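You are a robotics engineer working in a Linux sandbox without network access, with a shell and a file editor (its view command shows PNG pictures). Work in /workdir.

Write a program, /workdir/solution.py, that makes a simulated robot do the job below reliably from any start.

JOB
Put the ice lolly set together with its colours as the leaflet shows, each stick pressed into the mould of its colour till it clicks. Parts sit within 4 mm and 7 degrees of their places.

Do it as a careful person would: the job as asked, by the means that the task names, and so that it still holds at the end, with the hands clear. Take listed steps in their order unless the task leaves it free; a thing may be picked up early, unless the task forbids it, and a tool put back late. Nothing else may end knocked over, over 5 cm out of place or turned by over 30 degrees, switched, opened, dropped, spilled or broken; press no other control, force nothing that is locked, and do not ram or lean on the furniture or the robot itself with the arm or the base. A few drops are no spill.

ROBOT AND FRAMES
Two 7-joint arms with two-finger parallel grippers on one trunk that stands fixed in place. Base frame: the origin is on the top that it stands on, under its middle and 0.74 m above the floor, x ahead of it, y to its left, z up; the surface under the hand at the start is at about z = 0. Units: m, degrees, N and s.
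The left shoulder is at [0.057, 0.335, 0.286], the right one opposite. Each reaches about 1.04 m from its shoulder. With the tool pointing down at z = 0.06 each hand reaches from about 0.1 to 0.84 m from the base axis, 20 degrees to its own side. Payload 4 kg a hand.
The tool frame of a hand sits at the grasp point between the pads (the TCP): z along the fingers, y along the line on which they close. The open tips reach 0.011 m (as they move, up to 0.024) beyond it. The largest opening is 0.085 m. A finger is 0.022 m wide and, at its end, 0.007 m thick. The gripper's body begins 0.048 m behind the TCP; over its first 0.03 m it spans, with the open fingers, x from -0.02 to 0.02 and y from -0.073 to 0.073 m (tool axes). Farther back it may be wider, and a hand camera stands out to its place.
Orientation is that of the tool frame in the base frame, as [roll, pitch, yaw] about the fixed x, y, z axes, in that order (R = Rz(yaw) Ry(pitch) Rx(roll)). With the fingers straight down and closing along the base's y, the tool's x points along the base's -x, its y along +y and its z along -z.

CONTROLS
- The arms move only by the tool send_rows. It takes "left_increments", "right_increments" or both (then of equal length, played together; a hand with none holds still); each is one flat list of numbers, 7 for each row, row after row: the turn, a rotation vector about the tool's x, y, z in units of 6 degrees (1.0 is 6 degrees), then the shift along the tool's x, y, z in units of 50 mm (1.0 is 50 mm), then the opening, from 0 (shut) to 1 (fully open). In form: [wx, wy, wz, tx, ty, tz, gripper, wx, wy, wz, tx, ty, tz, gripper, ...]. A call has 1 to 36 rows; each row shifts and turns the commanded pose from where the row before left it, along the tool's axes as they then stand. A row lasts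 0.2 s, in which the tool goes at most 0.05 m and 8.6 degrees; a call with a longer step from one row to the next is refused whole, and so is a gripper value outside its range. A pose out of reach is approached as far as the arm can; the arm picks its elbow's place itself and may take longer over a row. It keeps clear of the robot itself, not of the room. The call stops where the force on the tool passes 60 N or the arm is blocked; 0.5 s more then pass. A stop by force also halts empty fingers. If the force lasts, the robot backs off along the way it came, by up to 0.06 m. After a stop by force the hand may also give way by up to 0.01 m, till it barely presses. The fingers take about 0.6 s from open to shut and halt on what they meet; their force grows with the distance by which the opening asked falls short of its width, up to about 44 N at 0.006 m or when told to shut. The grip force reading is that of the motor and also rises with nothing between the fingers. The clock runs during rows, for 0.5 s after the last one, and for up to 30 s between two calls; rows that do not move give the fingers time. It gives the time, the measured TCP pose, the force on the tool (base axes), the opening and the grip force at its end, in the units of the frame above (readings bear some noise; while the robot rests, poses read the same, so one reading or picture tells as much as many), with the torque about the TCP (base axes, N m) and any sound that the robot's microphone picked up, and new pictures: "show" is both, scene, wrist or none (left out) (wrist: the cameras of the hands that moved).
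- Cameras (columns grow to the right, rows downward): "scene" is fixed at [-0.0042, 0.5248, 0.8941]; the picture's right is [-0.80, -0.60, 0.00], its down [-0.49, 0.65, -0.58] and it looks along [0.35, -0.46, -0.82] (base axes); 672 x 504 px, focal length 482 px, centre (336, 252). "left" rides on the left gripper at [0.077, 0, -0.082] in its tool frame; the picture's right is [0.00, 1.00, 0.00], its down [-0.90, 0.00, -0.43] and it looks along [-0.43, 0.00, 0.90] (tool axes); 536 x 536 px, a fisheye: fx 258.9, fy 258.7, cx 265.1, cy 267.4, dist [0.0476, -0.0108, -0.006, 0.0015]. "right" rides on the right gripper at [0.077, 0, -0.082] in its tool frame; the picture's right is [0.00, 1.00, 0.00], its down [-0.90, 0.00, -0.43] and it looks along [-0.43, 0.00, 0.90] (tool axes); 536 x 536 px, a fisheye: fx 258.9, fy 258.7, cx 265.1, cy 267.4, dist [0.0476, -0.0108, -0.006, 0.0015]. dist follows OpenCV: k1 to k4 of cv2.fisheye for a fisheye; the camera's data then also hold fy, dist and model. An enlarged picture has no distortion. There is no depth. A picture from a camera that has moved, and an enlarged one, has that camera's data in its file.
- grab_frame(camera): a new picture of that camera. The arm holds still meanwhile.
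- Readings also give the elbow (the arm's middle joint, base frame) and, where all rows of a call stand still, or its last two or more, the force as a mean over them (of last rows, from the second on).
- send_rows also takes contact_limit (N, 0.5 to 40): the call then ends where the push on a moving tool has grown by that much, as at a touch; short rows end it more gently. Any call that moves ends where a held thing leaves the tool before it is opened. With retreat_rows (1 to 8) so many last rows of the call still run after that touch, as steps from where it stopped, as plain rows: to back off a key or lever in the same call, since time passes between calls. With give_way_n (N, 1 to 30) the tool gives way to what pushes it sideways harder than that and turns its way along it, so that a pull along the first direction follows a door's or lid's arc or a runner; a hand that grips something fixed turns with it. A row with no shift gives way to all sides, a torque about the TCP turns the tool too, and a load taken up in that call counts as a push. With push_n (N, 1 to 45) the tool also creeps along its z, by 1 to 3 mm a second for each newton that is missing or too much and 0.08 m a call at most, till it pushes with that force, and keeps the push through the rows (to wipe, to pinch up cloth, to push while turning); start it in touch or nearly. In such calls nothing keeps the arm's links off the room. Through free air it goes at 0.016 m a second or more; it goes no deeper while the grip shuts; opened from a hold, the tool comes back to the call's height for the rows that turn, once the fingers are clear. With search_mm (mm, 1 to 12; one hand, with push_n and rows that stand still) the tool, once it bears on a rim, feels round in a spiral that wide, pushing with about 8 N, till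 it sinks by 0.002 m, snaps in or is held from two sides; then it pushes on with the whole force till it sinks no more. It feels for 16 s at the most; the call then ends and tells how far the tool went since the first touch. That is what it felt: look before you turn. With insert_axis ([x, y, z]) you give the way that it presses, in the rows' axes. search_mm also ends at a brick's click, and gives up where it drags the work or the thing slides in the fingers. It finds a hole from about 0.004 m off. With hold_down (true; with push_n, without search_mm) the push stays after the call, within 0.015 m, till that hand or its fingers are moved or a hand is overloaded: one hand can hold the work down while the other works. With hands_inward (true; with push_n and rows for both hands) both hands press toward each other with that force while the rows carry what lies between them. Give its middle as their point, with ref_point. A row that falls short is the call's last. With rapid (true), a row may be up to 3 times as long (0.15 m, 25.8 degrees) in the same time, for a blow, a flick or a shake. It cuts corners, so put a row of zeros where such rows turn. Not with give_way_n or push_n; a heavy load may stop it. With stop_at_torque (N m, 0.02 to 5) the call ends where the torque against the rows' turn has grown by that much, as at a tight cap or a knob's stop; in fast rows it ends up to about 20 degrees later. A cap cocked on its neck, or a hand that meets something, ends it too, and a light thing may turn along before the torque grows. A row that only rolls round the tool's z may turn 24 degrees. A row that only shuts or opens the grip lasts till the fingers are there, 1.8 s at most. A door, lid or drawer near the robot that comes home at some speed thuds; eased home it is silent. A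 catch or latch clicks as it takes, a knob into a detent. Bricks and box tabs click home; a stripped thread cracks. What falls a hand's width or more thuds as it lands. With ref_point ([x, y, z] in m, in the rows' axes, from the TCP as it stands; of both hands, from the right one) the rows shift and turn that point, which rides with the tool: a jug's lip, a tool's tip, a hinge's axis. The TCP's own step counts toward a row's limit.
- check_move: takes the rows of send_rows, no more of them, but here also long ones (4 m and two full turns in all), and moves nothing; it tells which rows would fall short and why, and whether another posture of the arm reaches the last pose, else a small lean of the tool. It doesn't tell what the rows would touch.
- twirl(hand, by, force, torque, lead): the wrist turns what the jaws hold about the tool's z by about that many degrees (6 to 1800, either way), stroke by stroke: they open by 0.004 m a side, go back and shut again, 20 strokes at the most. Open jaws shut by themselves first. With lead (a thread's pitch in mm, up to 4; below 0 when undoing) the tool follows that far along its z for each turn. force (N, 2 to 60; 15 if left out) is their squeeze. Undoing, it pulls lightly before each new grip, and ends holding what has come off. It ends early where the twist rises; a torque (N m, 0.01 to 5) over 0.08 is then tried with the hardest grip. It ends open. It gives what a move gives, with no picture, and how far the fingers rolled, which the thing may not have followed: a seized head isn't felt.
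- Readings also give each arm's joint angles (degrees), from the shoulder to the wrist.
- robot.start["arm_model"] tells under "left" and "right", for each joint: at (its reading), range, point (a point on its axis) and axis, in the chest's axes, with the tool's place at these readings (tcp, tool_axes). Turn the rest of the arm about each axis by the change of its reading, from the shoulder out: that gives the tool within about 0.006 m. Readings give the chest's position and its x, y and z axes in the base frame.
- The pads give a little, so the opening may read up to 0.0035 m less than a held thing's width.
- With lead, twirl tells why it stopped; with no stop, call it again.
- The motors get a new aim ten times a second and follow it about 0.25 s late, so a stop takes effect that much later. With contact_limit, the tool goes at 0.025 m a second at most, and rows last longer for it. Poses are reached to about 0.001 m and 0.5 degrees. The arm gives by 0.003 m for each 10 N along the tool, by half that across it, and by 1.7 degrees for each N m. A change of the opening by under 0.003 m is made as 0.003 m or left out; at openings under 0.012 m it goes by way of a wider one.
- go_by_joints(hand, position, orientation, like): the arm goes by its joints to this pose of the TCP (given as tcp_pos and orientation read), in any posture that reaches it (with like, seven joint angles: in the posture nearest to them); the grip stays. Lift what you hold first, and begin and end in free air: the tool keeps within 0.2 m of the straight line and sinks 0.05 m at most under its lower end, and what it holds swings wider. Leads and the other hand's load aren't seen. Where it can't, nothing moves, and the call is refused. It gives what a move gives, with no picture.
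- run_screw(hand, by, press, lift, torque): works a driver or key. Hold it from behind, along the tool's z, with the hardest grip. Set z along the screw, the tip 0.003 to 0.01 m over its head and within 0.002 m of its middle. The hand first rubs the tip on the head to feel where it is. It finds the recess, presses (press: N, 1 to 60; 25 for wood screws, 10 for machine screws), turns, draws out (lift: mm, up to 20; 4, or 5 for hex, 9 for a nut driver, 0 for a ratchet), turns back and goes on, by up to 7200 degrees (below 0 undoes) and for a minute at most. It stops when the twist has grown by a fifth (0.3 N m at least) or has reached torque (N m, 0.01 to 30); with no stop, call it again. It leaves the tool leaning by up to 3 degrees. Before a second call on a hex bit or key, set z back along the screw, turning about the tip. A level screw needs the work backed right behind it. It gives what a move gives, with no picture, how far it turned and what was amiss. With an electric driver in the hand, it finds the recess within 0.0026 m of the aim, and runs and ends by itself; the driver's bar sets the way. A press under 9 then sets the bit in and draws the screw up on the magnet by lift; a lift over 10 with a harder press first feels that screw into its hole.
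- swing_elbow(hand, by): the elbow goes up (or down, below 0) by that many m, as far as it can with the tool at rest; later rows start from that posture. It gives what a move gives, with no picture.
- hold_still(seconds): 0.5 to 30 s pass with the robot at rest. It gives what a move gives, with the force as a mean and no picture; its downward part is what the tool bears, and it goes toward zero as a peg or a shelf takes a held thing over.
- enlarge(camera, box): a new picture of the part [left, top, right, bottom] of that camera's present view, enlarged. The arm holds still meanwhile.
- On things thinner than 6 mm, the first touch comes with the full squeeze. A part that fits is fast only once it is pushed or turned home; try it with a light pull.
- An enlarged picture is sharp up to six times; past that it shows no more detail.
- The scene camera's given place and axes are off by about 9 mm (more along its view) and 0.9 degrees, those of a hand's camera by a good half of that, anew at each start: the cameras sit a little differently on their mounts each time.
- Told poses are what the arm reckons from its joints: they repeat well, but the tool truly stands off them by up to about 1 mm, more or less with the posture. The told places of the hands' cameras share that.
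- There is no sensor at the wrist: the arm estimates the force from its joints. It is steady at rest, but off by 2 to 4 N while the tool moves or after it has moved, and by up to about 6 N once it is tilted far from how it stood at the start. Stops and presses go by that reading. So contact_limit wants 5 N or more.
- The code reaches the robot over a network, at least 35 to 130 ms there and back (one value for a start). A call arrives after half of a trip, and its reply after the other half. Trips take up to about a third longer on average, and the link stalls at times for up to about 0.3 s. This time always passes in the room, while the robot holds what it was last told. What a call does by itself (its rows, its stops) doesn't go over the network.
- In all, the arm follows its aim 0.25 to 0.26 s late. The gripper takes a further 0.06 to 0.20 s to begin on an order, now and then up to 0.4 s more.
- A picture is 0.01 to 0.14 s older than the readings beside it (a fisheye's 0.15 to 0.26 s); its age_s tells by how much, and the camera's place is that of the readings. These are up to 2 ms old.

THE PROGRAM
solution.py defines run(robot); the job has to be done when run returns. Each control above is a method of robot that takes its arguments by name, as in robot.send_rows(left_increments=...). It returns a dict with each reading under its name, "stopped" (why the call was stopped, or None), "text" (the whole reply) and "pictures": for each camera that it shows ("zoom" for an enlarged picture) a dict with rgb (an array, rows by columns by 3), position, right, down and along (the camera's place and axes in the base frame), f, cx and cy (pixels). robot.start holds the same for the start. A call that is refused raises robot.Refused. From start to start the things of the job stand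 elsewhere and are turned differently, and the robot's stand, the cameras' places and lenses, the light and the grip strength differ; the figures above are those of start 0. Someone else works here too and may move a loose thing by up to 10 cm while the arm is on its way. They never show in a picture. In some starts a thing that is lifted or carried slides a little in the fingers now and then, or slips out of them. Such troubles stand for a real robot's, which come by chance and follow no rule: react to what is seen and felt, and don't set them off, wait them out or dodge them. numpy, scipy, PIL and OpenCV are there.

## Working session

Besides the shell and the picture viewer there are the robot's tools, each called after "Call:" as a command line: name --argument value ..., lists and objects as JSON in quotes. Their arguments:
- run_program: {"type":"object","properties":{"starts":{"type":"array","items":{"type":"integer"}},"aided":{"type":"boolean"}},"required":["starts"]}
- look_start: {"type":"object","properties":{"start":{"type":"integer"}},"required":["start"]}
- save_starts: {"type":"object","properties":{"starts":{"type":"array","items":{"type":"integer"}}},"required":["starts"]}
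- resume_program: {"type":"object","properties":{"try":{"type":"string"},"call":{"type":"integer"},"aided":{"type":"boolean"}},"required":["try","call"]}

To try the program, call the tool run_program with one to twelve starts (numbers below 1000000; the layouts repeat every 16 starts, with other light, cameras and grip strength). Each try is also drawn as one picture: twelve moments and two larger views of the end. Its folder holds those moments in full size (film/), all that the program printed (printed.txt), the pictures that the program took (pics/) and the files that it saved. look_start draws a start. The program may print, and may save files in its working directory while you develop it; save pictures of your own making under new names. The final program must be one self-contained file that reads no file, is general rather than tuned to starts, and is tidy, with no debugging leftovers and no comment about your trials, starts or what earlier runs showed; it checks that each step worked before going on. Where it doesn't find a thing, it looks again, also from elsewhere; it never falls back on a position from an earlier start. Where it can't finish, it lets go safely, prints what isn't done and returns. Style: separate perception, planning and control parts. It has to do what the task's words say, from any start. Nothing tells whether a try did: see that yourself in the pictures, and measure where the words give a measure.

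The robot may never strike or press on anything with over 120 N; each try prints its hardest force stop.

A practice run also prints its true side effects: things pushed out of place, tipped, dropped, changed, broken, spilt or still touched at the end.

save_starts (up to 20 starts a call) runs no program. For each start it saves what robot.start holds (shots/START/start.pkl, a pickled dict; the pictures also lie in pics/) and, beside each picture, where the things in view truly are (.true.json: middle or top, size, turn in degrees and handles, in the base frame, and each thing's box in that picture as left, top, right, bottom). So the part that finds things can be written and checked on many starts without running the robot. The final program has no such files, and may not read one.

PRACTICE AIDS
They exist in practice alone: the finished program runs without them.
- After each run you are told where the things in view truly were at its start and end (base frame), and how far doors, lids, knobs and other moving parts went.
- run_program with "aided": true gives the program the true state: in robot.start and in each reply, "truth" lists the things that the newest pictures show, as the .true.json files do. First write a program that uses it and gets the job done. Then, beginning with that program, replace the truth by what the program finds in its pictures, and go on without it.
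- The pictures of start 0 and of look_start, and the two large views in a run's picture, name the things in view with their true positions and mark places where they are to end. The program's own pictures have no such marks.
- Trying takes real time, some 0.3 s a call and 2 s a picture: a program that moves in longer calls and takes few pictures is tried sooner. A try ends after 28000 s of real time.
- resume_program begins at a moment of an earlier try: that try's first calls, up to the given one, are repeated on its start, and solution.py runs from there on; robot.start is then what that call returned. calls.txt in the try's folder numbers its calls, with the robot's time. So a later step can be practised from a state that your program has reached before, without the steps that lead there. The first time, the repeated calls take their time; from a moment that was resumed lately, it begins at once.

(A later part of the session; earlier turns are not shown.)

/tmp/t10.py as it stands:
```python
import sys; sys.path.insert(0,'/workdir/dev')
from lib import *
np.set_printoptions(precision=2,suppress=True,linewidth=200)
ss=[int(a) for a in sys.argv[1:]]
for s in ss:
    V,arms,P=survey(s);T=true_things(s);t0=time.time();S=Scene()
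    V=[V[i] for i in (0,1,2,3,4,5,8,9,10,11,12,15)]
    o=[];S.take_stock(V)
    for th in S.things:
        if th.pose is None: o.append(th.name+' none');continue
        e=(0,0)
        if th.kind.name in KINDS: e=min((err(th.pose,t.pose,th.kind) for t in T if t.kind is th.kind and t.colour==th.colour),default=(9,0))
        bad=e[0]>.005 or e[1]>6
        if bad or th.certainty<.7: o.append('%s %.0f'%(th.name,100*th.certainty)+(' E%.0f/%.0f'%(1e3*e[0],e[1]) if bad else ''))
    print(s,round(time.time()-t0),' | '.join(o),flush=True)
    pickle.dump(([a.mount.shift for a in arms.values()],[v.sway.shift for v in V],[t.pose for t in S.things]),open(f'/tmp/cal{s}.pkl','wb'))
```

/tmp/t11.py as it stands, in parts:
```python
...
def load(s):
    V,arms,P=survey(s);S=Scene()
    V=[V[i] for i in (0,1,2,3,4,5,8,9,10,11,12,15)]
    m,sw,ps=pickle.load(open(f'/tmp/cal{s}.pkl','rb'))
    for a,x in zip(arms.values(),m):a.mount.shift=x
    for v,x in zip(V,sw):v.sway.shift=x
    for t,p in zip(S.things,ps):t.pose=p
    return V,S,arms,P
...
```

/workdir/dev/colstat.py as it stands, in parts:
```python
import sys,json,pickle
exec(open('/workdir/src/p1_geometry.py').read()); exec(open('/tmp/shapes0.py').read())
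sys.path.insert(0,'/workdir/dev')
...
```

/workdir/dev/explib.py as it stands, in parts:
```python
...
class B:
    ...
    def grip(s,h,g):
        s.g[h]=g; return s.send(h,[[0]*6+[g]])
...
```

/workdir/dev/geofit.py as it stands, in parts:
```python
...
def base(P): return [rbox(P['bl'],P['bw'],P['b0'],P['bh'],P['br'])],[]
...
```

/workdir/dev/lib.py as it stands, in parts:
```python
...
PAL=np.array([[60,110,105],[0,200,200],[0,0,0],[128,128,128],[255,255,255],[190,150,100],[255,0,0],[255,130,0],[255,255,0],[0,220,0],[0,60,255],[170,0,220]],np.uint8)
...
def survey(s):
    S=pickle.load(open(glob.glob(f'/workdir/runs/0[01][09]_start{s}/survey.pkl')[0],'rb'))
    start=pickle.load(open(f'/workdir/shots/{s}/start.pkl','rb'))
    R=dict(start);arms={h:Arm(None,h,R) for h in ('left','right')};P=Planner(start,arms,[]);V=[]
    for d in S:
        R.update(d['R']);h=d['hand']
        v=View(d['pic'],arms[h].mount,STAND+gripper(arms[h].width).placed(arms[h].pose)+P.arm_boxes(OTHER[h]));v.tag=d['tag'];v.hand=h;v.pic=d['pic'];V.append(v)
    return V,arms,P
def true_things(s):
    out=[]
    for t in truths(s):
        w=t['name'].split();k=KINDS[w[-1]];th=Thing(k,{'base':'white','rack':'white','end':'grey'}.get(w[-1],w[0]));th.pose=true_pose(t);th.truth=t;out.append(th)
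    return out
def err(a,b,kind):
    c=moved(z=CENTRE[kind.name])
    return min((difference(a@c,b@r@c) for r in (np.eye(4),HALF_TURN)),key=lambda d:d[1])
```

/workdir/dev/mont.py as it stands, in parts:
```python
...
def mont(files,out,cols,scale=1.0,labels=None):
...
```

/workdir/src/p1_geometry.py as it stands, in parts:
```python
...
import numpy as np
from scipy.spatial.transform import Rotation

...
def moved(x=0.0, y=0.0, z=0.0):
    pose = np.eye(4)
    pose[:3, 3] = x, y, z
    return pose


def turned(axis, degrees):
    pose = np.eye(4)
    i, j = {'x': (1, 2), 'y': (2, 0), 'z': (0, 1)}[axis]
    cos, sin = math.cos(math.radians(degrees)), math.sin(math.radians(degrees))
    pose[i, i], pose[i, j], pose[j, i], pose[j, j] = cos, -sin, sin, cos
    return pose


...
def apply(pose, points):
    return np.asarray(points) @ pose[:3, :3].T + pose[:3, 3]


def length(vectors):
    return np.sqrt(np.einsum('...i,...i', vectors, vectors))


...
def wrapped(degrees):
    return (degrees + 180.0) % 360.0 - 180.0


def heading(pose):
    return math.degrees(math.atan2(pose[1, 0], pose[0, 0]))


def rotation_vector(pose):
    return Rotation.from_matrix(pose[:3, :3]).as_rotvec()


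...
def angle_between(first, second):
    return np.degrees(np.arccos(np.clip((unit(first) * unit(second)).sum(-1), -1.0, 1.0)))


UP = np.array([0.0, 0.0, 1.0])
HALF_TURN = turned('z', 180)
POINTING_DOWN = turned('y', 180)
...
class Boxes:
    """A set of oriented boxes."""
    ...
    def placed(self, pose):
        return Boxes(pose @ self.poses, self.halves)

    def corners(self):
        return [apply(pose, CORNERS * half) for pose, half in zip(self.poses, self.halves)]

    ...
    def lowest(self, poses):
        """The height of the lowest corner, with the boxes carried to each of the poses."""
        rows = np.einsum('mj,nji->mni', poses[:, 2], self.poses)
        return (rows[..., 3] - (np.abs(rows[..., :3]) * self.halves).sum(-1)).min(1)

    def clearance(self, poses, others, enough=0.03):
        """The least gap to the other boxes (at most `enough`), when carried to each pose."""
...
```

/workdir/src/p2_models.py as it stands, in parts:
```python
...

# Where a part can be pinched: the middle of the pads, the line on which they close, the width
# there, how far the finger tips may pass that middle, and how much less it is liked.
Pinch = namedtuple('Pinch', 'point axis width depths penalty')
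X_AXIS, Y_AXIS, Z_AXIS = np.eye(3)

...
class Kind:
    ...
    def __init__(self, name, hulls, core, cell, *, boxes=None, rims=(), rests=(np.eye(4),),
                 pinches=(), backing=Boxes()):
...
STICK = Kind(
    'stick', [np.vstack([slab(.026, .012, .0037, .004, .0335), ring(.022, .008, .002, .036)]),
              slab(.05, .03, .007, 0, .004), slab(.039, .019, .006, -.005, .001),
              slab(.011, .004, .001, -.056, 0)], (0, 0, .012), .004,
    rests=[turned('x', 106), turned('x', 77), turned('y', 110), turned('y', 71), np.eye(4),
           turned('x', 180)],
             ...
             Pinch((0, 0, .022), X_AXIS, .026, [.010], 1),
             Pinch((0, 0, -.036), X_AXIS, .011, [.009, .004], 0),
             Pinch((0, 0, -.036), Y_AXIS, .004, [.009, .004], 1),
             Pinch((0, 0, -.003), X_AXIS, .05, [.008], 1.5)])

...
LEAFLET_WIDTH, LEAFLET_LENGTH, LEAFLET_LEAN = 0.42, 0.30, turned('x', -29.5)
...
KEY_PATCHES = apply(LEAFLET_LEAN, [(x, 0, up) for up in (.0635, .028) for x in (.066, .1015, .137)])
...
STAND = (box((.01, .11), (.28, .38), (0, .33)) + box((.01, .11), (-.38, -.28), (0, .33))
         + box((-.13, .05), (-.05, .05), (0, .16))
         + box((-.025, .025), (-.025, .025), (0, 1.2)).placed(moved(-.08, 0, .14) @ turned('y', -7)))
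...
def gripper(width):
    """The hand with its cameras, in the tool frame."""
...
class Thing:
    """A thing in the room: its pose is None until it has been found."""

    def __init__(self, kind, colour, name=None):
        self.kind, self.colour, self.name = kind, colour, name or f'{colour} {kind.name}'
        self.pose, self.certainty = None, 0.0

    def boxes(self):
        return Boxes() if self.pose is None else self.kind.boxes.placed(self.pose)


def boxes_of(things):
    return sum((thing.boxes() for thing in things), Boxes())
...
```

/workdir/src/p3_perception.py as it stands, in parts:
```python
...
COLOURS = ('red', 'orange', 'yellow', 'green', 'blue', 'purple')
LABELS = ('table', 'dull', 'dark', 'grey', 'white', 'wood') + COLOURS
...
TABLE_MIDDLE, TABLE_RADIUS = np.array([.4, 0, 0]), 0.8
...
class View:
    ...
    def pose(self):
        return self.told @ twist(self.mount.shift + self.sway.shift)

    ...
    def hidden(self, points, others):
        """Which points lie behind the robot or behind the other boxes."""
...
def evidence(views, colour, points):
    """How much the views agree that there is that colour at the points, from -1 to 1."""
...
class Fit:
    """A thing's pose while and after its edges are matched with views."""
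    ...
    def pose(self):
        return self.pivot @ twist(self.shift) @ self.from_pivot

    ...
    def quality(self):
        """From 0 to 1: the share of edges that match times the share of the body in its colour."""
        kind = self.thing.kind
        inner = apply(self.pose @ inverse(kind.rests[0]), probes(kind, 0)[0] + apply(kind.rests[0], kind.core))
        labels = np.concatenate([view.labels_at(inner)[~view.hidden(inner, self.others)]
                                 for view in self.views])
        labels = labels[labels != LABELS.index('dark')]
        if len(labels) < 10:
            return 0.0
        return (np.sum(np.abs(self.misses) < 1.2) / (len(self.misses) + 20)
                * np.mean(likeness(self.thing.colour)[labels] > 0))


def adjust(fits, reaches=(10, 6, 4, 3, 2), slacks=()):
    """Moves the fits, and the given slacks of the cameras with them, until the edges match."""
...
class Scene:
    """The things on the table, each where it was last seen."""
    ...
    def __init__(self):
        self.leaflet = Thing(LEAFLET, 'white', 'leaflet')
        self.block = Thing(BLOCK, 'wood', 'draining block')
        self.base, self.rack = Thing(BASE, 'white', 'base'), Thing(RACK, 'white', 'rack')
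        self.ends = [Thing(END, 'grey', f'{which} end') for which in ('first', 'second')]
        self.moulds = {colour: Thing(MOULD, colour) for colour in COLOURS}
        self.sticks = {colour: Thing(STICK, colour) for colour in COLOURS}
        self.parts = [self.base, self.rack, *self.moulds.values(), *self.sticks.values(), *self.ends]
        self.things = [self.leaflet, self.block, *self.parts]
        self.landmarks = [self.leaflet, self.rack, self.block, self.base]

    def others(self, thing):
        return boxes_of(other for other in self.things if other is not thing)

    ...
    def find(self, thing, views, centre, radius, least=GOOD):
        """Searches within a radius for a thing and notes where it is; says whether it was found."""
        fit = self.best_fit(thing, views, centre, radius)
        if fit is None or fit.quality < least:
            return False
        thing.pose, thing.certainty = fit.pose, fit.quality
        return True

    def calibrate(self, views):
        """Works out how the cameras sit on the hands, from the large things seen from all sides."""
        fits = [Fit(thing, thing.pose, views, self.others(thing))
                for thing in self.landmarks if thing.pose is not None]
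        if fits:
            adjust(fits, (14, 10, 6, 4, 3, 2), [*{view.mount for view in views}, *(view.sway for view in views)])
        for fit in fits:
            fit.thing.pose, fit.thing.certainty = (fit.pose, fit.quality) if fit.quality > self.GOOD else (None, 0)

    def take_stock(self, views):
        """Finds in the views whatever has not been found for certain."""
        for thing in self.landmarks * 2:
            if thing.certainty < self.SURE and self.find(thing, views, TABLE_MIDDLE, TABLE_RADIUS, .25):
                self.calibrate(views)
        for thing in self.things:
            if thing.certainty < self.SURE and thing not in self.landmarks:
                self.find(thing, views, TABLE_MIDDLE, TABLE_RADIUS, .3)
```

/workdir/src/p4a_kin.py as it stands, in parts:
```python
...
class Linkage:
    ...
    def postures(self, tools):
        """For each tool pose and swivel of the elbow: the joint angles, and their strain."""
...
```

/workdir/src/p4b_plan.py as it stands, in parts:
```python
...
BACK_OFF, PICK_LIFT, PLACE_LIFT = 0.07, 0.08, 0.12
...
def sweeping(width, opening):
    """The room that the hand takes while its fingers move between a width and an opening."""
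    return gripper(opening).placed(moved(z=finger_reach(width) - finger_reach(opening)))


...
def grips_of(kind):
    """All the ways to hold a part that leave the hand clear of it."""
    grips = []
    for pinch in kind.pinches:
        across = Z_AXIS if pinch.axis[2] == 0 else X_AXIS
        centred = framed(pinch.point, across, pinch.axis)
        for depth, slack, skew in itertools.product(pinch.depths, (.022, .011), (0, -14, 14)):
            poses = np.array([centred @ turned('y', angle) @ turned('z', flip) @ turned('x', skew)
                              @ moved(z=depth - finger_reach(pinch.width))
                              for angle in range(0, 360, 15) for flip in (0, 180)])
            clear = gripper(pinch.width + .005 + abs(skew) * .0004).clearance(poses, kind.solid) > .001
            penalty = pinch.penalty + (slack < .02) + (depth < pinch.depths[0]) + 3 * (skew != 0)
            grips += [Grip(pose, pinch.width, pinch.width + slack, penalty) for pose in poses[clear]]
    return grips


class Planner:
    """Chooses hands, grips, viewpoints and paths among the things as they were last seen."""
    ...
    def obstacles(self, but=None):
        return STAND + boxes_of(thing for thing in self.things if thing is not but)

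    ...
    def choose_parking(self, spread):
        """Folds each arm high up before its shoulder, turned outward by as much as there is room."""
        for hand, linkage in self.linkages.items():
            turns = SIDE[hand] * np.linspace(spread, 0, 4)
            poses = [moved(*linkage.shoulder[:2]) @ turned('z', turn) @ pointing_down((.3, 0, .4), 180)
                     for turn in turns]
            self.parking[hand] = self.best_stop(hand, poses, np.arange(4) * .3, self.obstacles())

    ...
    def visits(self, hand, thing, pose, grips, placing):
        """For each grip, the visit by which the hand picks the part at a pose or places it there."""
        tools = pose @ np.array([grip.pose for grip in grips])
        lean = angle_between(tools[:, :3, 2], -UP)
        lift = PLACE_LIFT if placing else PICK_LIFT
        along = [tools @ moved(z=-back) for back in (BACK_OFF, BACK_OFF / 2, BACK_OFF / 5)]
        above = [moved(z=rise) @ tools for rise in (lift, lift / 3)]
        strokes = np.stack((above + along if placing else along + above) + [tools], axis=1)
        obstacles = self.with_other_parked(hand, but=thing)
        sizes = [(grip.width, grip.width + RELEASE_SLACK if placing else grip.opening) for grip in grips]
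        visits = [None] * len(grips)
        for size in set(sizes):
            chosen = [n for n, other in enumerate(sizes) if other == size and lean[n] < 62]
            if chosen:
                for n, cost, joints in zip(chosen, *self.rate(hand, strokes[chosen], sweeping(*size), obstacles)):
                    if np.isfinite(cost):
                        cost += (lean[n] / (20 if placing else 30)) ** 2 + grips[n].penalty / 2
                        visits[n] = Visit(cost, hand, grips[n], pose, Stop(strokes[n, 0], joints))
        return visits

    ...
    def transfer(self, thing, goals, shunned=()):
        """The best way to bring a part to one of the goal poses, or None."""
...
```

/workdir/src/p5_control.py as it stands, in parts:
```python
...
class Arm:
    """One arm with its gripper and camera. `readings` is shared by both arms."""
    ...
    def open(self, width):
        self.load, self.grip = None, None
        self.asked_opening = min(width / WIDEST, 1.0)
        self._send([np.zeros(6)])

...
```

```bash
cd /workdir; cat > /tmp/t15.py <<'E'
import sys;sys.path.insert(0,'/tmp')
from t11 import *
s=int(sys.argv[1])
V,arms,P=survey(s);S=Scene();V=[V[i] for i in (0,1,2,3,4,5,8,9,10,11,12,15)];T=true_things(s)
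def e(th): return min((err(th.pose,t.pose,th.kind) for t in T if t.kind is th.kind and t.colour==th.colour),default=(0,0))[0]*1e3
for th in S.landmarks:
    ok=S.find(th,V,TABLE_MIDDLE,.8,.25);print(th.name,ok and (th.pose[:3,3],round(th.certainty,2),e(th)))
    if ok: S.calibrate(V)
    print('    ',[(t.name[:2],round(t.certainty,2),round(e(t),1)) for t in S.landmarks if t.pose is not None],[ (a.mount.shift*[1e3,1e3,1e3,57,57,57]).round(1) for a in arms.values()])
S.landmarks=S.landmarks[1:]
for i in range(2):
    S.calibrate(V)
    print('    ',[(t.name[:2],round(t.certainty,2),round(e(t),1)) for t in S.landmarks if t.pose is not None],[ (a.mount.shift*[1e3,1e3,1e3,57,57,57]).round(1) for a in arms.values()])
print(np.array([v.sway.shift for v in V]).std(0)*[1e3,1e3,1e3,57,57,57])
E
python /tmp/t15.py 2 > /tmp/o1 & python /tmp/t15.py 7 >/tmp/o2; wait; cat /tmp/o1 /tmp/o2; cat > /tmp/t14.py <<'E'
import sys;sys.path.insert(0,'/tmp')
from t11 import *
V,S,arms,P=load(12);print([(t.name,t.pose[:3,3]) for t in S.things if t.pose is not None and t.colour in('orange','yellow','red')])
print([(t.name,t.pose[:3,3]) for t in true_things(12) if t.colour in('orange','yellow','red')])
ims=[]
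for i in (3,4,7): ims+=[V[i].image.astype(np.uint8)]
for i in (3,4,7): ims+=[PAL[V[i].labels]]
mont(ims,'view/a.png',3,.9)
E
python /tmp/t14.py
```

```text
leaflet (array([ 0.758, -0.063,  0.002]), np.float64(0.38), 0.0)
     [] [array([-3.5, -5.4,  6.6,  0.6, -0.4, -0.2]), array([-1.2, -0.8,  3.2,  0.4, -0.3, -0.1])]
rack (array([0.313, 0.024, 0.003]), np.float64(0.33), np.float64(287.26917714042287))
     [('ra', np.float64(0.54), np.float64(286.8))] [array([ -4.8, -19.9,  16.5,  -0.4,   0.6,   0.1]), array([ 2.4,  6.7, 22.5,  1.2,  0.1, -0.1])]
draining block (array([ 0.465, -0.248, -0.007]), np.float64(0.42), 0.0)
     [('dr', np.float64(0.84), 0.0)] [array([ 3.3, -5. ,  3.4,  0.7, -0.6, -0.5]), array([-0.3, -6.2, 11.2, -0.1,  0.2, -0.3])]
base (array([ 0.31 ,  0.021, -0.008]), np.float64(0.75), np.float64(8.415859309081387))
     [('dr', np.float64(0.84), 0.0), ('ba', np.float64(0.96), np.float64(9.1))] [array([ 0.1, -0.6, -1.1,  0.9, -0.4, -0.4]), array([-0.6, -5.9,  9.6, -0. ,  0.2, -0.3])]
     [('dr', np.float64(0.84), 0.0), ('ba', np.float64(0.96), np.float64(9.1))] [array([ 0. , -0.6, -1.3,  0.9, -0.4, -0.4]), array([-0.5, -6. ,  9.4, -0. ,  0.2, -0.3])]
     [('dr', np.float64(0.84), 0.0), ('ba', np.float64(0.96), np.float64(9.0))] [array([ 0. , -0.5, -1.4,  0.9, -0.4, -0.4]), array([-0.5, -5.8,  9.3, -0. ,  0.2, -0.3])]
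[0.553 0.472 0.588 0.064 0.095 0.068]
leaflet (array([ 0.633,  0.188, -0.003]), np.float64(0.61), 0.0)
     [('le', np.float64(0.92), 0.0)] [array([ 4.5, -3.7, -4.5, -0.3, -0.3, -0. ]), array([-5.2, -6.6,  6. ,  0.1, -0.2, -0.6])]
rack (array([ 0.198, -0.149, -0.006]), np.float64(0.95), np.float64(6.297688769662179))
     [('le', np.float64(0.92), 0.0), ('ra', np.float64(0.98), np.float64(6.4))] [array([ 4.2, -3.6, -4.6, -0.3, -0.2,  0. ]), array([-4.7, -7.5,  4.7,  0. , -0.3, -0.6])]
draining block (array([ 0.47 , -0.105, -0.005]), np.float64(0.98), 0.0)
     [('le', np.float64(0.92), 0.0), ('ra', np.float64(0.98), np.float64(6.5)), ('dr', np.float64(0.97), 0.0)] [array([ 5. , -3.1, -4.5, -0.2, -0.3, -0. ]), array([-4.9, -6.8,  5.3,  0.1, -0.3, -0.6])]
base (array([ 0.251,  0.237, -0.004]), np.float64(0.8), np.float64(4.932991849321448))
     [('le', np.float64(0.92), 0.0), ('ra', np.float64(0.98), np.float64(6.5)), ('dr', np.float64(0.97), 0.0), ('ba', np.float64(0.88), np.float64(5.5))] [array([ 6.2, -1.8, -4.7, -0.1, -0.4, -0.1]), array([-5.1, -6.9,  5.2,  0.1, -0.2, -0.6])]
     [('ra', np.float64(0.98), np.float64(6.4)), ('dr', np.float64(0.98), 0.0), ('ba', np.float64(0.88), np.float64(5.6))] [array([ 7.4, -1.7, -5.7, -0.1, -0.5, -0.1]), array([-5. , -6.4,  5.1,  0.2, -0.3, -0.6])]
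     [('ra', np.float64(0.98), np.float64(6.4)), ('dr', np.float64(0.98), 0.0), ('ba', np.float64(0.89), np.float64(5.6))] [array([ 7.4, -1.7, -5.8, -0.2, -0.5, -0.1]), array([-4.9, -6.4,  5.1,  0.2, -0.3, -0.6])]
[0.699 0.406 0.432 0.031 0.053 0.03 ]
[('red mould', array([ 0.096, -0.067, -0.002])), ('orange mould', array([ 0.399,  0.072, -0.002])), ('yellow mould', array([0.307, 0.248, 0.018])), ('orange stick', array([0.603, 0.237, 0.014]))]
[('red mould', array([ 0.096, -0.068,  0.   ])), ('orange mould', array([-0.034,  0.187,  0.   ])), ('yellow mould', array([0.4  , 0.071, 0.   ])), ('red stick', array([0.787, 0.068, 0.015])), ('orange stick', array([0.604, 0.236, 0.015])), ('yellow stick', array([0.328, 0.219, 0.015]))]
```

View /workdir/view/a.png

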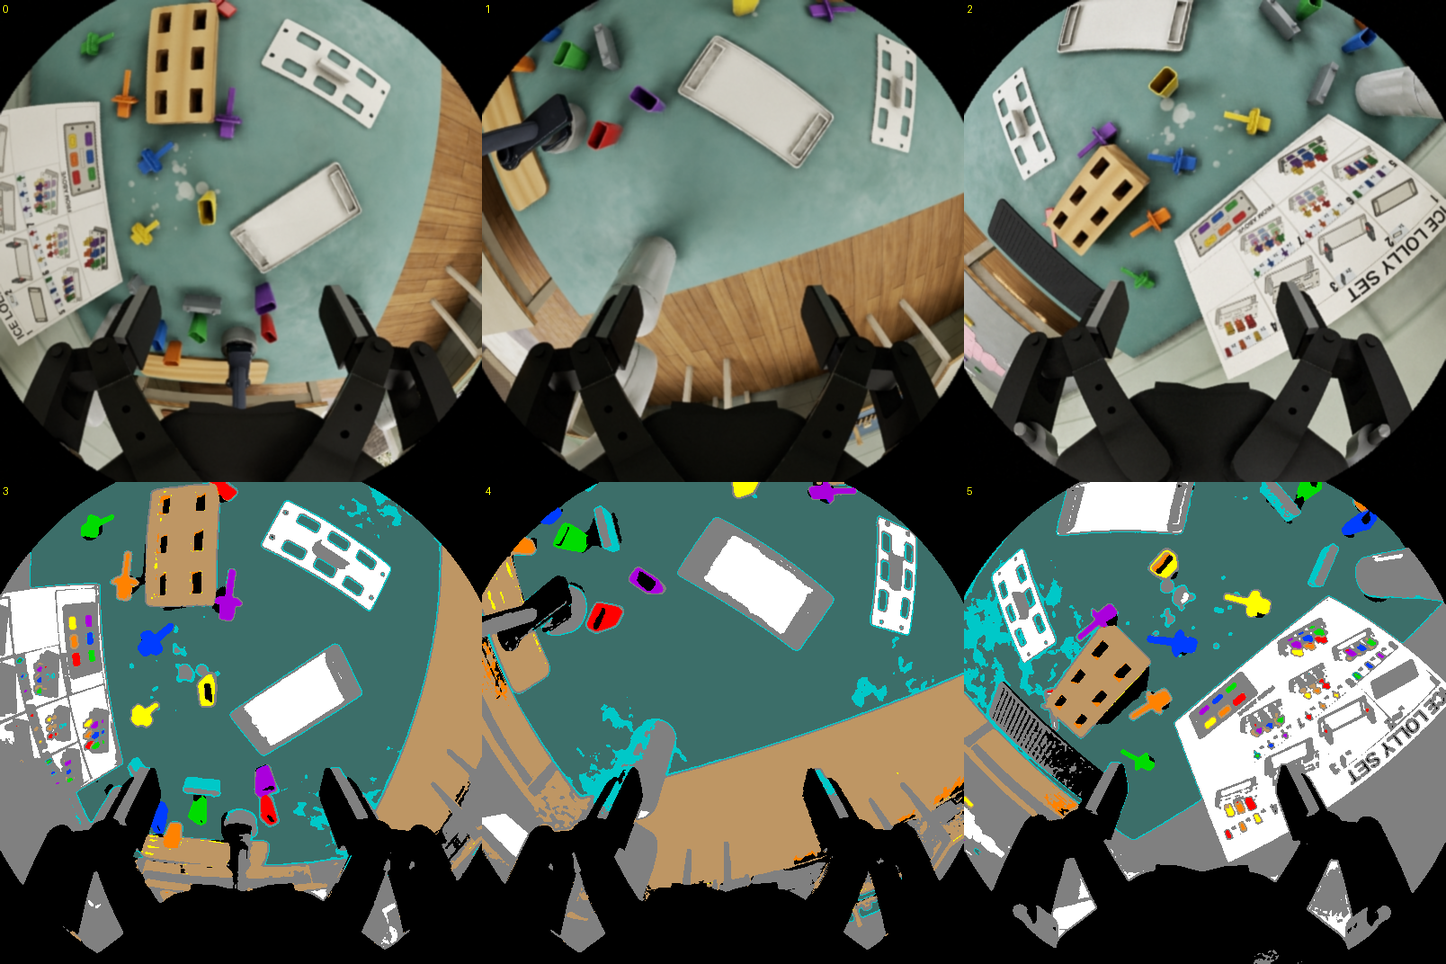

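```bash
cd /workdir; python - <<'E'
p='src/p3_perception.py';s=open(p).read()
s=s.replace("""        if len(labels) < 10:
            return 0.0
""","""        counts = np.bincount(labels, minlength=len(LABELS))[-len(COLOURS):]
        if len(labels) < 10 or self.thing.colour in COLOURS and self.thing.colour != COLOURS[counts.argmax()]:
            return 0.0
""")
a=s.index("    def calibrate(")
s=s[:a]+'''    def calibrate(self, views):
        """Works out how the cameras sit on the hands, from the large things seen from all sides."""
        fits = [Fit(thing, levelled(thing.pose), views, self.others(thing))
                for thing in self.landmarks if thing.pose is not None]
        adjust(fits[-3:], (14, 10, 6, 4, 3, 2), [*{view.mount for view in views}, *(view.sway for view in views)])
        for fit in fits[-3:]:
            fit.thing.pose, fit.thing.certainty = (fit.pose, fit.quality) if fit.quality > self.SURE else (None, 0)

    def find_landmarks(self, views):
        """Finds the large things, each of which helps to set the cameras right for the next."""
        for thing in self.landmarks * 3:
            if thing.pose is None and self.find(thing, views, TABLE_MIDDLE, TABLE_RADIUS, .25):
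                self.calibrate(views)

    def colour_order(self, views):
        """The colours of the six places as the leaflet shows them; None if they are not clear."""
        patches = apply(self.leaflet.pose, KEY_PATCHES[:, None] + np.outer([-.007, 0, .007], X_AXIS)).reshape(-1, 3)
        views = [view for view in views if not view.hidden(patches, self.others(self.leaflet)).any()
                 and (view.pose[:3, 3] - patches[0]) @ (self.leaflet.pose @ LEAFLET_LEAN)[:3, 1] < -.1]
        if not views:
            return None
        votes = np.array([evidence(views, colour, patches).reshape(6, -1).mean(1) for colour in COLOURS])
        order = [COLOURS[best] for best in votes.argmax(0)]
        return order if len(set(order)) == len(COLOURS) and votes.max(0).min() > .3 else None


def table_grid(views):
    """Points on the table top, and for each how surely it shows bare in the views."""
    span = np.arange(-TABLE_RADIUS, TABLE_RADIUS, .02)
    points = TABLE_MIDDLE + np.stack(np.meshgrid(span, span, [0.0]), axis=-1).reshape(-1, 3)
    bare = evidence(views, 'table', points)
    inside = Delaunay(points[bare > .6, :2]).find_simplex(points[:, :2]) >= 0
    return points[inside], bare[inside]


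def exposure(views, points, boxes):
    """How well each point has been seen: more for nearer and more frontal views."""
    total = np.zeros(len(points))
    for view in views:
        rays = points - view.pose[:3, 3]
        shown = (angle_between(rays, view.pose[:3, 2]) < 55) & ~view.hidden(points, boxes)
        total += shown * (.3 / length(rays)) ** 3
    return total
'''
s=s.replace("self.landmarks = [self.leaflet, self.rack, self.block, self.base]","self.landmarks = [self.leaflet, self.block, self.rack, self.base]")
open(p,'w').write(s)
p='src/p1_geometry.py';s=open(p).read()
s=s.replace('''def rotation_vector(''','''def levelled(pose):
    """The nearest pose that stands upright on the table."""
    return moved(*pose[:2, 3]) @ turned('z', heading(pose))


def rotation_vector(''')
s=s.replace("from scipy.spatial.transform","from scipy.spatial import Delaunay\nfrom scipy.spatial.transform")
open(p,'w').write(s)
E
sed -i 's/o=\[\];S.take_stock(V)/S.find_landmarks(V);o=["".join(c[0] for c in S.colour_order(V) or "?")];[S.find(t,V,TABLE_MIDDLE,TABLE_RADIUS,.3) for t in S.parts[2:]]/' /tmp/t10.py
export OMP_NUM_THREADS=1 OPENBLAS_NUM_THREADS=1; timeout 550 python /tmp/t10.py 0 1 2 3 4 5 6 7 > /tmp/o1 2>&1 & timeout 550 python /tmp/t10.py 8 9 10 11 12 13 14 15 > /tmp/o2 2>&1; wait; cat /tmp/o1 /tmp/o2
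```

```text
0 40 roygbp | yellow mould 80 E5/2
1 36 roygbp
2 35 roygbp
3 40 roygbp | red mould 70 | purple mould 66
4 38 roygbp | orange stick none | yellow stick 52 E26/145
5 39 roygbp | green mould 52 E34/102
6 37 roygbp | purple stick none
7 38 roygbp
8 37 roygbp
9 42 roygbp | purple mould 82 E5/2
10 42 roygbp | red mould 78 E7/2
11 37 roygbp
12 37 roygbp | red stick none
13 46 roygbp | green mould 40 E37/93 | blue mould 68 | purple mould 67
14 38 roygbp
15 34 roygbp
```

```bash
cd /workdir; cat > /tmp/t16.py <<'E'
import sys;sys.path.insert(0,'/tmp')
from t11 import *
def world(s):
    start=pickle.load(open(f'/workdir/shots/{s}/start.pkl','rb'));S=Scene()
    for t,p in zip(S.things,pickle.load(open(f'/tmp/cal{s}.pkl','rb'))[2]):t.pose=p
    T=true_things(s);used=[]
    for t in S.parts:
        c=[x for x in T if x.kind is t.kind and x.colour==t.colour and x not in used]
        if c: t.pose=c[0].pose;used.append(c[0])
        elif t.pose is None: print('missing',t.name)
    R=dict(start);arms={h:Arm(None,h,R) for h in ('left','right')};P=Planner(start,arms,S.things);P.choose_parking(60)
    for h in arms: R[h+'_joint angles']=P.parking[h].joints
    return S,P
def steps(S):
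    b=S.base.pose
    if not -135<wrapped(heading(b)-heading(S.leaflet.pose))<45: b=b@HALF_TURN
    o=[(e,b@moved(x,0,.005)) for e,x in zip(S.ends,(-.112,.112))]+[(S.rack,b@moved(z=.05))]
    for D,z in ((S.moulds,.005),(S.sticks,.085)):
        for i in (1,0,2,4,3,5): o.append((D[COLOURS[i]],b@moved((i%3-1)*.066,.033*(1-2*(i//3)),z)))
    return o
def pinch(th,g):
    return min(range(len(th.kind.pinches)),key=lambda i:abs(th.kind.pinches[i].width-g.width)+length(g.pose[:3,3]-th.kind.pinches[i].point)/10)
def lean(v): return angle_between((v.pose@v.grip.pose)[:3,2],-UP)
if __name__=='__main__':
  for s in map(int,sys.argv[1:]):
    S,P=world(s);o=[];t0=time.time()
    for th,g in steps(S):
        if th.pose is None: th.pose=g;continue
        p=P.transfer(th,[g,g@HALF_TURN]);n=th.name[0]+th.kind.name[0]
        if p is None: o.append(n+' NONE')
        else: o.append('%s %.0f %s%d/%.0f%s%s>%d/%.0f'%(n,p.cost,p.picking.hand[0],pinch(th,p.picking.grip),lean(p.picking),'S' if p.picking.grip.penalty>=3 else '','H' if p.handover else '',pinch(th,p.placing.grip),lean(p.placing)))
        th.pose=g
    print(s,round(time.time()-t0),' | '.join(o),flush=True)
E
export OMP_NUM_THREADS=1 OPENBLAS_NUM_THREADS=1; timeout 550 python /tmp/t16.py 0 > /tmp/o1 2>&1 & timeout 550 python /tmp/t16.py 12 > /tmp/o2 2>&1; wait; cat /tmp/o1 /tmp/o2
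```

```text
0 5 fe 1 r0/0>0/0 | se 1 l0/0>0/0 | rr 1 l0/0>0/0 | om 2 l1/0>1/0 | rm 2 r0/15>0/15 | ym 1 l0/0>0/0 | bm 2 l1/0>1/0 | gm 1 l0/0>0/0 | pm 1 l0/0>0/0 | os 4 l2/1H>0/0 | rs 4 l2/1H>0/0 | ys 5 r2/14H>0/0 | bs 4 r2/1H>0/0 | gs 7 l2/21SH>0/0 | ps 5 r2/1H>0/0
12 5 fe 2 r0/0>0/0 | se 6 l2/15>2/15 | rr 1 r0/0>0/0 | om 2 r1/0>1/0 | rm 4 l1/15>1/15 | ym 1 l0/0>0/0 | bm 3 r1/15>1/15 | gm 2 r0/0>0/0 | pm 1 l0/0>0/0 | os 5 l2/1H>0/0 | rs NONE | ys 4 l2/14H>0/0 | bs 5 l4/1H>0/0 | gs 5 l2/1H>0/0 | ps 8 r2/14SH>0/0
```

```bash
cd /workdir; export OMP_NUM_THREADS=1 OPENBLAS_NUM_THREADS=1; timeout 550 python /tmp/t16.py 1 2 3 4 5 6 7 > /tmp/o1 2>&1 & timeout 550 python /tmp/t16.py 8 9 10 11 13 14 15 > /tmp/o2 2>&1; wait; cat /tmp/o1 /tmp/o2 | sed 's/>0\/0//g; s/ | /|/g'
```

```text
1 5 fe 2 l0/0|se 1 r0/0|rr 1 l0/0|om 2 l1/0>1/0|rm 1 l0/0|ym 3 l0/15>0/15|bm 2 l1/0>1/0|gm 1 l0/0|pm 2 l0/15>0/15|os 5 l2/1H|rs 4 r2/1H|ys NONE|bs 5 r2/1H|gs 4 r2/1H|ps 6 l2/1H
2 5 fe 2 l0/0|se 1 l0/0|rr 1 l0/0|om 2 l1/0>1/0|rm 1 r0/0|ym 1 l0/0|bm 1 r1/0>1/0|gm 1 l0/0|pm 1 l0/0|os 4 r2/1H|rs 6 r4/16H|ys 5 r2/1H|bs 4 r2/1H|gs 4 l2/1H|ps 2 r0/0
3 5 fe 1 r0/0|se 1 l0/0|rr 1 l0/0|om 2 l1/0>1/0|rm 2 r0/15>0/15|ym 1 r0/0|bm 2 l1/0>1/0|gm 1 l0/0|pm 1 l0/0|os 6 l4/16H|rs 4 r2/1H|ys 8 r2/14SH|bs 6 r4/16H|gs 5 r2/1H|ps 4 l2/1H
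4 5 fe 1 l0/0|se 1 l0/0|rr 1 r0/0|om 2 r1/0>1/0|rm 2 l0/15>0/15|ym 1 r0/0|bm 1 l1/0>1/0|gm 1 l0/0|pm 4 r1/15>1/15|os 9 r2/44H>1/15|rs 4 l2/1H|ys 9 l2/34SH|bs 4 r2/1H|gs 1 l0/0|ps 5 l2/16H
5 5 fe 2 l2/0>2/0|se 3 l0/15>0/15|rr 1 l0/0|om 3 l1/15>1/15|rm 1 l0/0|ym 2 l0/15>0/15|bm 2 l1/0>1/0|gm 1 l0/0|pm 2 r0/15>0/15|os 4 l2/1H|rs NONE|ys 4 l2/1H|bs 5 l2/1H|gs 2 l0/11|ps 2 r0/0
6 5 fe 1 l0/0|se 1 l0/0|rr 1 r0/0|om 1 l1/0>1/0|rm 1 r0/0|ym 1 l0/0|bm 1 r1/0>1/0|gm 2 r0/0|pm 3 r0/15>0/15|os 4 l2/1H|rs 5 l2/1H|ys 5 l2/14H|bs 5 r2/14H|gs 4 l2/1H|ps 7 l2/20SH
7 4 fe 1 l0/0|se 3 r0/15>0/15|rr 2 l0/15>0/15|om 3 l1/0>1/0|rm 2 l0/0|ym 3 l0/15>0/15|bm 4 r1/15>1/15|gm 2 l0/0|pm 5 l0/30>0/30|os 4 l2/1H|rs 4 l2/1H|ys NONE|bs 4 l2/1H|gs 5 r2/1H|ps 5 l2/1H
8 5 fe 4 r1/15>1/15|se 3 l0/15>0/15|rr 2 r0/15>0/15|om 2 l1/0>1/0|rm 1 r0/0|ym 1 l0/0|bm 2 l1/0>1/0|gm 1 l0/0|pm 1 l0/0|os 4 r2/1H|rs 5 r2/5H|ys 4 r2/1H|bs 4 r2/1H|gs 4 r2/1H|ps 7 r2/14SH
9 5 fe 1 r0/0|se 1 l0/0|rr 1 l0/0|om 2 l1/0>1/0|rm 1 l0/0|ym 1 l0/0|bm 3 r1/0>1/0|gm 3 l0/15>0/15|pm 1 l0/0|os 6 r2/1H|rs 5 r2/14H|ys 4 l2/1H|bs 5 l2/16H|gs 5 r2/1H|ps 7 r2/1H
10 5 fe 3 l0/15>0/15|se 1 r0/0|rr 3 l0/15>0/15|om 2 l1/0>1/0|rm 2 l0/0|ym 1 r0/0|bm 3 l1/15>1/15|gm 5 l1/15>1/15|pm 2 l0/0|os 9 r2/20SH|rs 10 r2/14SH|ys 6 r2/14H|bs 5 l2/1H|gs 5 l2/1H|ps 5 r2/1H
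11 5 fe 2 l0/0|se 6 l0/14S>0/14|rr 1 l0/0|om 1 l1/0>1/0|rm 2 l0/0|ym 1 r0/0|bm 2 l1/0>1/0|gm 1 r0/0|pm 1 l0/0|os 4 r2/1H|rs 7 r2/1H|ys 4 r2/1H|bs 5 r2/1H|gs 5 l2/16H|ps 5 r2/1H
13 6 fe 2 l0/0|se 1 l0/0|rr 1 l0/0|om 2 l1/0>1/0|rm 1 l0/0|ym 1 r0/0|bm 2 l1/0>1/0|gm 1 l0/0|pm 1 l0/0|os 5 r2/16H|rs 2 r0/0|ys 7 r2/14SH|bs 4 l2/1H|gs 4 l2/1H|ps 5 l2/1H
14 4 fe 4 r2/0>2/0|se 2 r0/0|rr 1 l0/0|om 2 r1/0>1/0|rm 1 l0/0|ym 2 r0/0|bm 2 l1/0>1/0|gm 2 l0/15>0/15|pm 2 l0/15>0/15|os 8 r2/14SH|rs 7 r2/21SH|ys 4 l2/1H|bs 8 r2/14SH|gs 6 r2/1H|ps 4 l2/1H
15 5 fe 3 r0/15>0/15|se 2 r0/0|rr 2 l0/15>0/15|om 3 r1/15>1/15|rm 3 l0/15>0/15|ym 1 r0/0|bm 2 r1/0>1/0|gm 3 l0/15>0/15|pm 1 l0/0|os 4 l2/1H|rs 6 l4/14H|ys 4 l2/1H|bs 6 r2/1H|gs 2 r0/0|ps 4 r2/1H
```

```bash
cd /workdir; cat > /tmp/t17.py <<'E'
import sys;sys.path.insert(0,'/tmp')
from t16 import *
COL={'white':(230,230,230),'grey':(130,130,130),'wood':(200,160,100),'red':(255,0,0),'orange':(255,130,0),'yellow':(255,255,0),'green':(0,200,0),'blue':(0,60,255),'purple':(170,0,220)}
def top(S,c,extra=Boxes(),half=.16,n=400):
    im=np.full((n,n,3),(60,110,105),np.uint8)
    def px(p): return ((np.stack([-(p[:,1]-c[1]),-(p[:,0]-c[0])],1)/half+1)*n/2).astype(np.int32)
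    for t in S.things:
        if t.pose is not None:
            for k in t.kind.solid.placed(t.pose).corners(): cv2.fillConvexPoly(im,cv2.convexHull(px(k)),COL[t.colour])
    for k in extra.corners(): cv2.polylines(im,[cv2.convexHull(px(k))],True,(0,0,0))
    return im
if __name__=='__main__':
  ims=[]
  for s,c in ((1,'yellow'),(5,'red'),(7,'yellow'),(12,'red'),(10,'red'),(10,'orange'),(4,'yellow'),(14,'blue')):
    S,P=world(s);t=S.sticks[c]
    print(s,t.pose[:3,3],1e3*t.kind.solid.clearance(t.pose[None],S.others(t)),{h:sum(v is not None for v in P.visits(h,t,t.pose,grips_of(STICK),False)) for h in P.arms})
    ims.append(top(S,t.pose[:3,3]))
  mont(ims,'view/a.png',4,1)
E
python /tmp/t17.py
```

```text
1 [0.472 0.033 0.015] [5.6] {'left': 0, 'right': 0}
5 [ 0.514 -0.241  0.015] [2.668] {'left': 0, 'right': 0}
7 [ 0.381 -0.074  0.015] [5.855] {'left': 0, 'right': 0}
12 [0.787 0.068 0.015] [1.528] {'left': 0, 'right': 0}
10 [ 0.565 -0.064  0.015] [15.541] {'left': 1, 'right': 4}
10 [ 0.396 -0.226  0.015] [5.019] {'left': 0, 'right': 18}
4 [0.81  0.153 0.015] [4.416] {'left': 8, 'right': 0}
14 [ 0.556 -0.313  0.015] [7.349] {'left': 0, 'right': 12}
```

View /workdir/view/a.png

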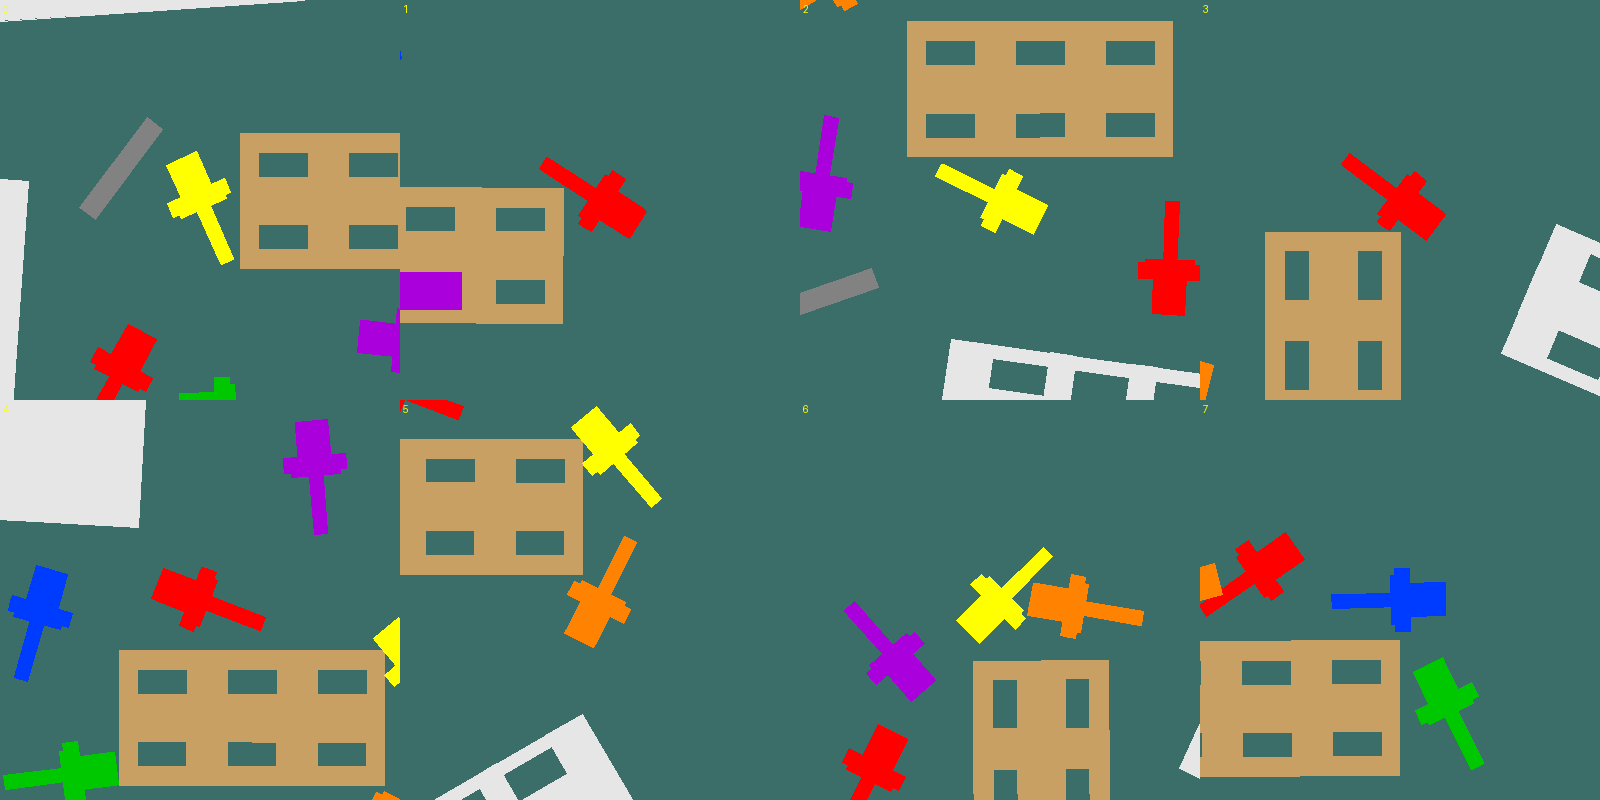

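```bash
cd /workdir; python - <<'E'
p='src/p2_models.py';s=open(p).read()
s=s.replace("""# Where a part can be pinched: the middle of the pads, the line on which they close, the width
# there, how far the finger tips may pass that middle, and how much less it is liked.
Pinch = namedtuple('Pinch', 'point axis width depths penalty')""","""# Where a part can be pinched: the middle of the pads, the line on which they close, the width
# there, how far the finger tips may pass that middle, how much less it is liked, and by which
# angles the pads may stand askew.
Pinch = namedtuple('Pinch', 'point axis width depths penalty skews', defaults=[(0,)])""")
s=s.replace("""             Pinch((0, 0, -.036), X_AXIS, .011, [.009, .004], 0),
             Pinch((0, 0, -.036), Y_AXIS, .004, [.009, .004], 1),
             Pinch((0, 0, -.003), X_AXIS, .05, [.008], 1.5)])""","""             Pinch((0, 0, -.036), X_AXIS, .011, [.009, .005], 0, (0, -14, 14, -26, 26)),
             Pinch((0, 0, -.036), Y_AXIS, .004, [.009, .005], 1),
             Pinch((0, 0, -.003), X_AXIS, .05, [.008], 3)]
    + [Pinch((x, 0, -.0005), Z_AXIS, .009, [.007, .003], 4) for x in (-.027, .027)])""")
s=s.replace("""    def __init__(self, kind, colour, name=None):
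        self.kind, self.colour, self.name = kind, colour, name or f'{colour} {kind.name}'
        self.pose, self.certainty = None, 0.0
""","""    def __init__(self, kind, colour, name=None):
        self.kind, self.colour, self.name = kind, colour, name or f'{colour} {kind.name}'
        self.pose, self.certainty = None, 0.0
        self.seat, self.seated = np.eye(4), False

    @property
    def core(self):
        return apply(self.pose, self.kind.core)
""")
s=s.replace('''    """A thing in the room: its pose is None until it has been found."""''','''    """A thing in the room. Its pose is None until it is found; its seat is relative to the base."""''')
open(p,'w').write(s)
p='src/p4b_plan.py';s=open(p).read()
s=s.replace("(.022, .011), (0, -14, 14)):","(.022, .011), pinch.skews):")
s=s.replace("+ 3 * (skew != 0)","+ abs(skew) / 4")
s=s.replace("if other == size and lean[n] < 62]","if other == size and lean[n] < steepest]")
s=s.replace("""        lift = PLACE_LIFT if placing else PICK_LIFT
""","""        lift, steepest = (PLACE_LIFT, 47) if placing else (PICK_LIFT, 62)
""")
open(p,'w').write(s)
E
cat >> /tmp/t16.py <<'E'
E
sed -i "s/if p is None: o.append(n+' NONE')/if p is None: o.append(n+' NONE %s'%sorted((round(v.cost,1),h,pinch(th,v.grip),round(lean(v))) for h in P.arms for v in P.visits(h,th,th.pose,grips_of(th.kind),False) if v)[:2])/; s/        else: o.append/        elif p.cost>5.5: o.append/" /tmp/t16.py
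export OMP_NUM_THREADS=1 OPENBLAS_NUM_THREADS=1; timeout 550 python /tmp/t16.py 0 1 2 3 4 5 6 7 > /tmp/o1 2>&1 & timeout 550 python /tmp/t16.py 8 9 10 11 12 13 14 15 > /tmp/o2 2>&1; wait; cat /tmp/o1 /tmp/o2 | sed 's/>0\/0//g; s/ | /|/g; s/np.float64//g'
```

```text
0 3 gs 8 l2/21SH
1 3 ys 10 l6/34SH|ps 6 l2/1H
2 3 rs 7 r4/16SH
3 3 os 6 l4/16SH|ys 8 r2/26SH|bs 6 r4/16SH
4 2 os 9 r2/44H>1/15|ys 9 l2/34SH
5 3 rs 9 r6/34SH
6 3 ps 8 l2/20SH
7 3 ys 10 l5/34SH
8 2 ps 7 r2/14SH
9 2 os 6 r2/1H|ps 7 r2/1H
10 3 os 9 r2/20SH|rs 10 r2/14SH|ys 6 r2/14H
11 3 se NONE [((0.4), 'left', 0, 0), ((0.4), 'left', 0, 0)]|rs 7 r2/1H
12 3 se 6 l2/15>2/15|rs NONE []|bs 6 l2/16H|ps 8 r2/14SH
13 3 ys 7 r2/21SH
14 3 os 8 r2/14SH|rs 7 r2/21SH|bs 9 r2/14SH|gs 6 r2/1H
15 3 rs 6 l2/1H|bs 6 r2/1H
```

```bash
cd /workdir; cat > /tmp/t18.py <<'E'
import sys;sys.path.insert(0,'/tmp')
from t17 import *
ims=[]
S,P=world(11);st=steps(S);st[0][0].pose=st[0][1];th,g=st[1];ims.append(top(S,g[:3,3],STAND+gripper(.024).placed(g@moved(z=.04)@POINTING_DOWN@turned('z',90)),.25,500));print(g[:3,3],heading(g))
S,P=world(12);t=S.sticks['red'];ims.append(top(S,np.array([.45,0,0]),STAND,.55,500))
G=grips_of(STICK);tools=t.pose@np.array([g.pose for g in G]);le=angle_between(tools[:,:3,2],-UP)
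for h in P.arms:
    ok=np.isfinite(P.linkages[h].postures(tools)[1]).any(1)&(le<62)
    r=[(round(1e3*min(sweeping(G[i].width,G[i].opening).clearance(tools[i][None],P.obstacles(t))[0],2*sweeping(G[i].width,G[i].opening).lowest(tools[i][None])[0]),1),pinch(t,G[i]),round(le[i]),G[i].penalty,np.isfinite(P.linkages[h].postures((moved(z=.08)@tools[i])[None])[1]).any()) for i in np.flatnonzero(ok)]
    print(h,ok.sum(),[tuple(map(float,x)) for x in sorted(r)[::-1][:8]])
mont(ims,'view/a.png',2,1)
E
python /tmp/t18.py
```

```text
[0.108 0.019 0.006] -177.0
left 108 [(-6.0, 2.0, 14.0, 5.5, 1.0), (-6.0, 2.0, 14.0, 5.5, 1.0), (-6.0, 2.0, 14.0, 4.5, 1.0), (-6.0, 2.0, 14.0, 4.5, 1.0), (-10.4, 2.0, 14.0, 4.5, 1.0), (-10.4, 2.0, 14.0, 4.5, 1.0), (-10.4, 2.0, 14.0, 3.5, 1.0), (-10.4, 2.0, 14.0, 3.5, 1.0)]
right 108 [(-10.3, 2.0, 48.0, 5.5, 1.0), (-10.3, 2.0, 48.0, 5.5, 1.0), (-10.6, 1.0, 61.0, 2.0, 1.0), (-10.8, 2.0, 48.0, 4.5, 1.0), (-10.8, 2.0, 48.0, 4.5, 1.0), (-11.3, 2.0, 31.0, 2.0, 1.0), (-11.3, 2.0, 31.0, 2.0, 1.0), (-11.3, 2.0, 31.0, 1.0, 1.0)]
```

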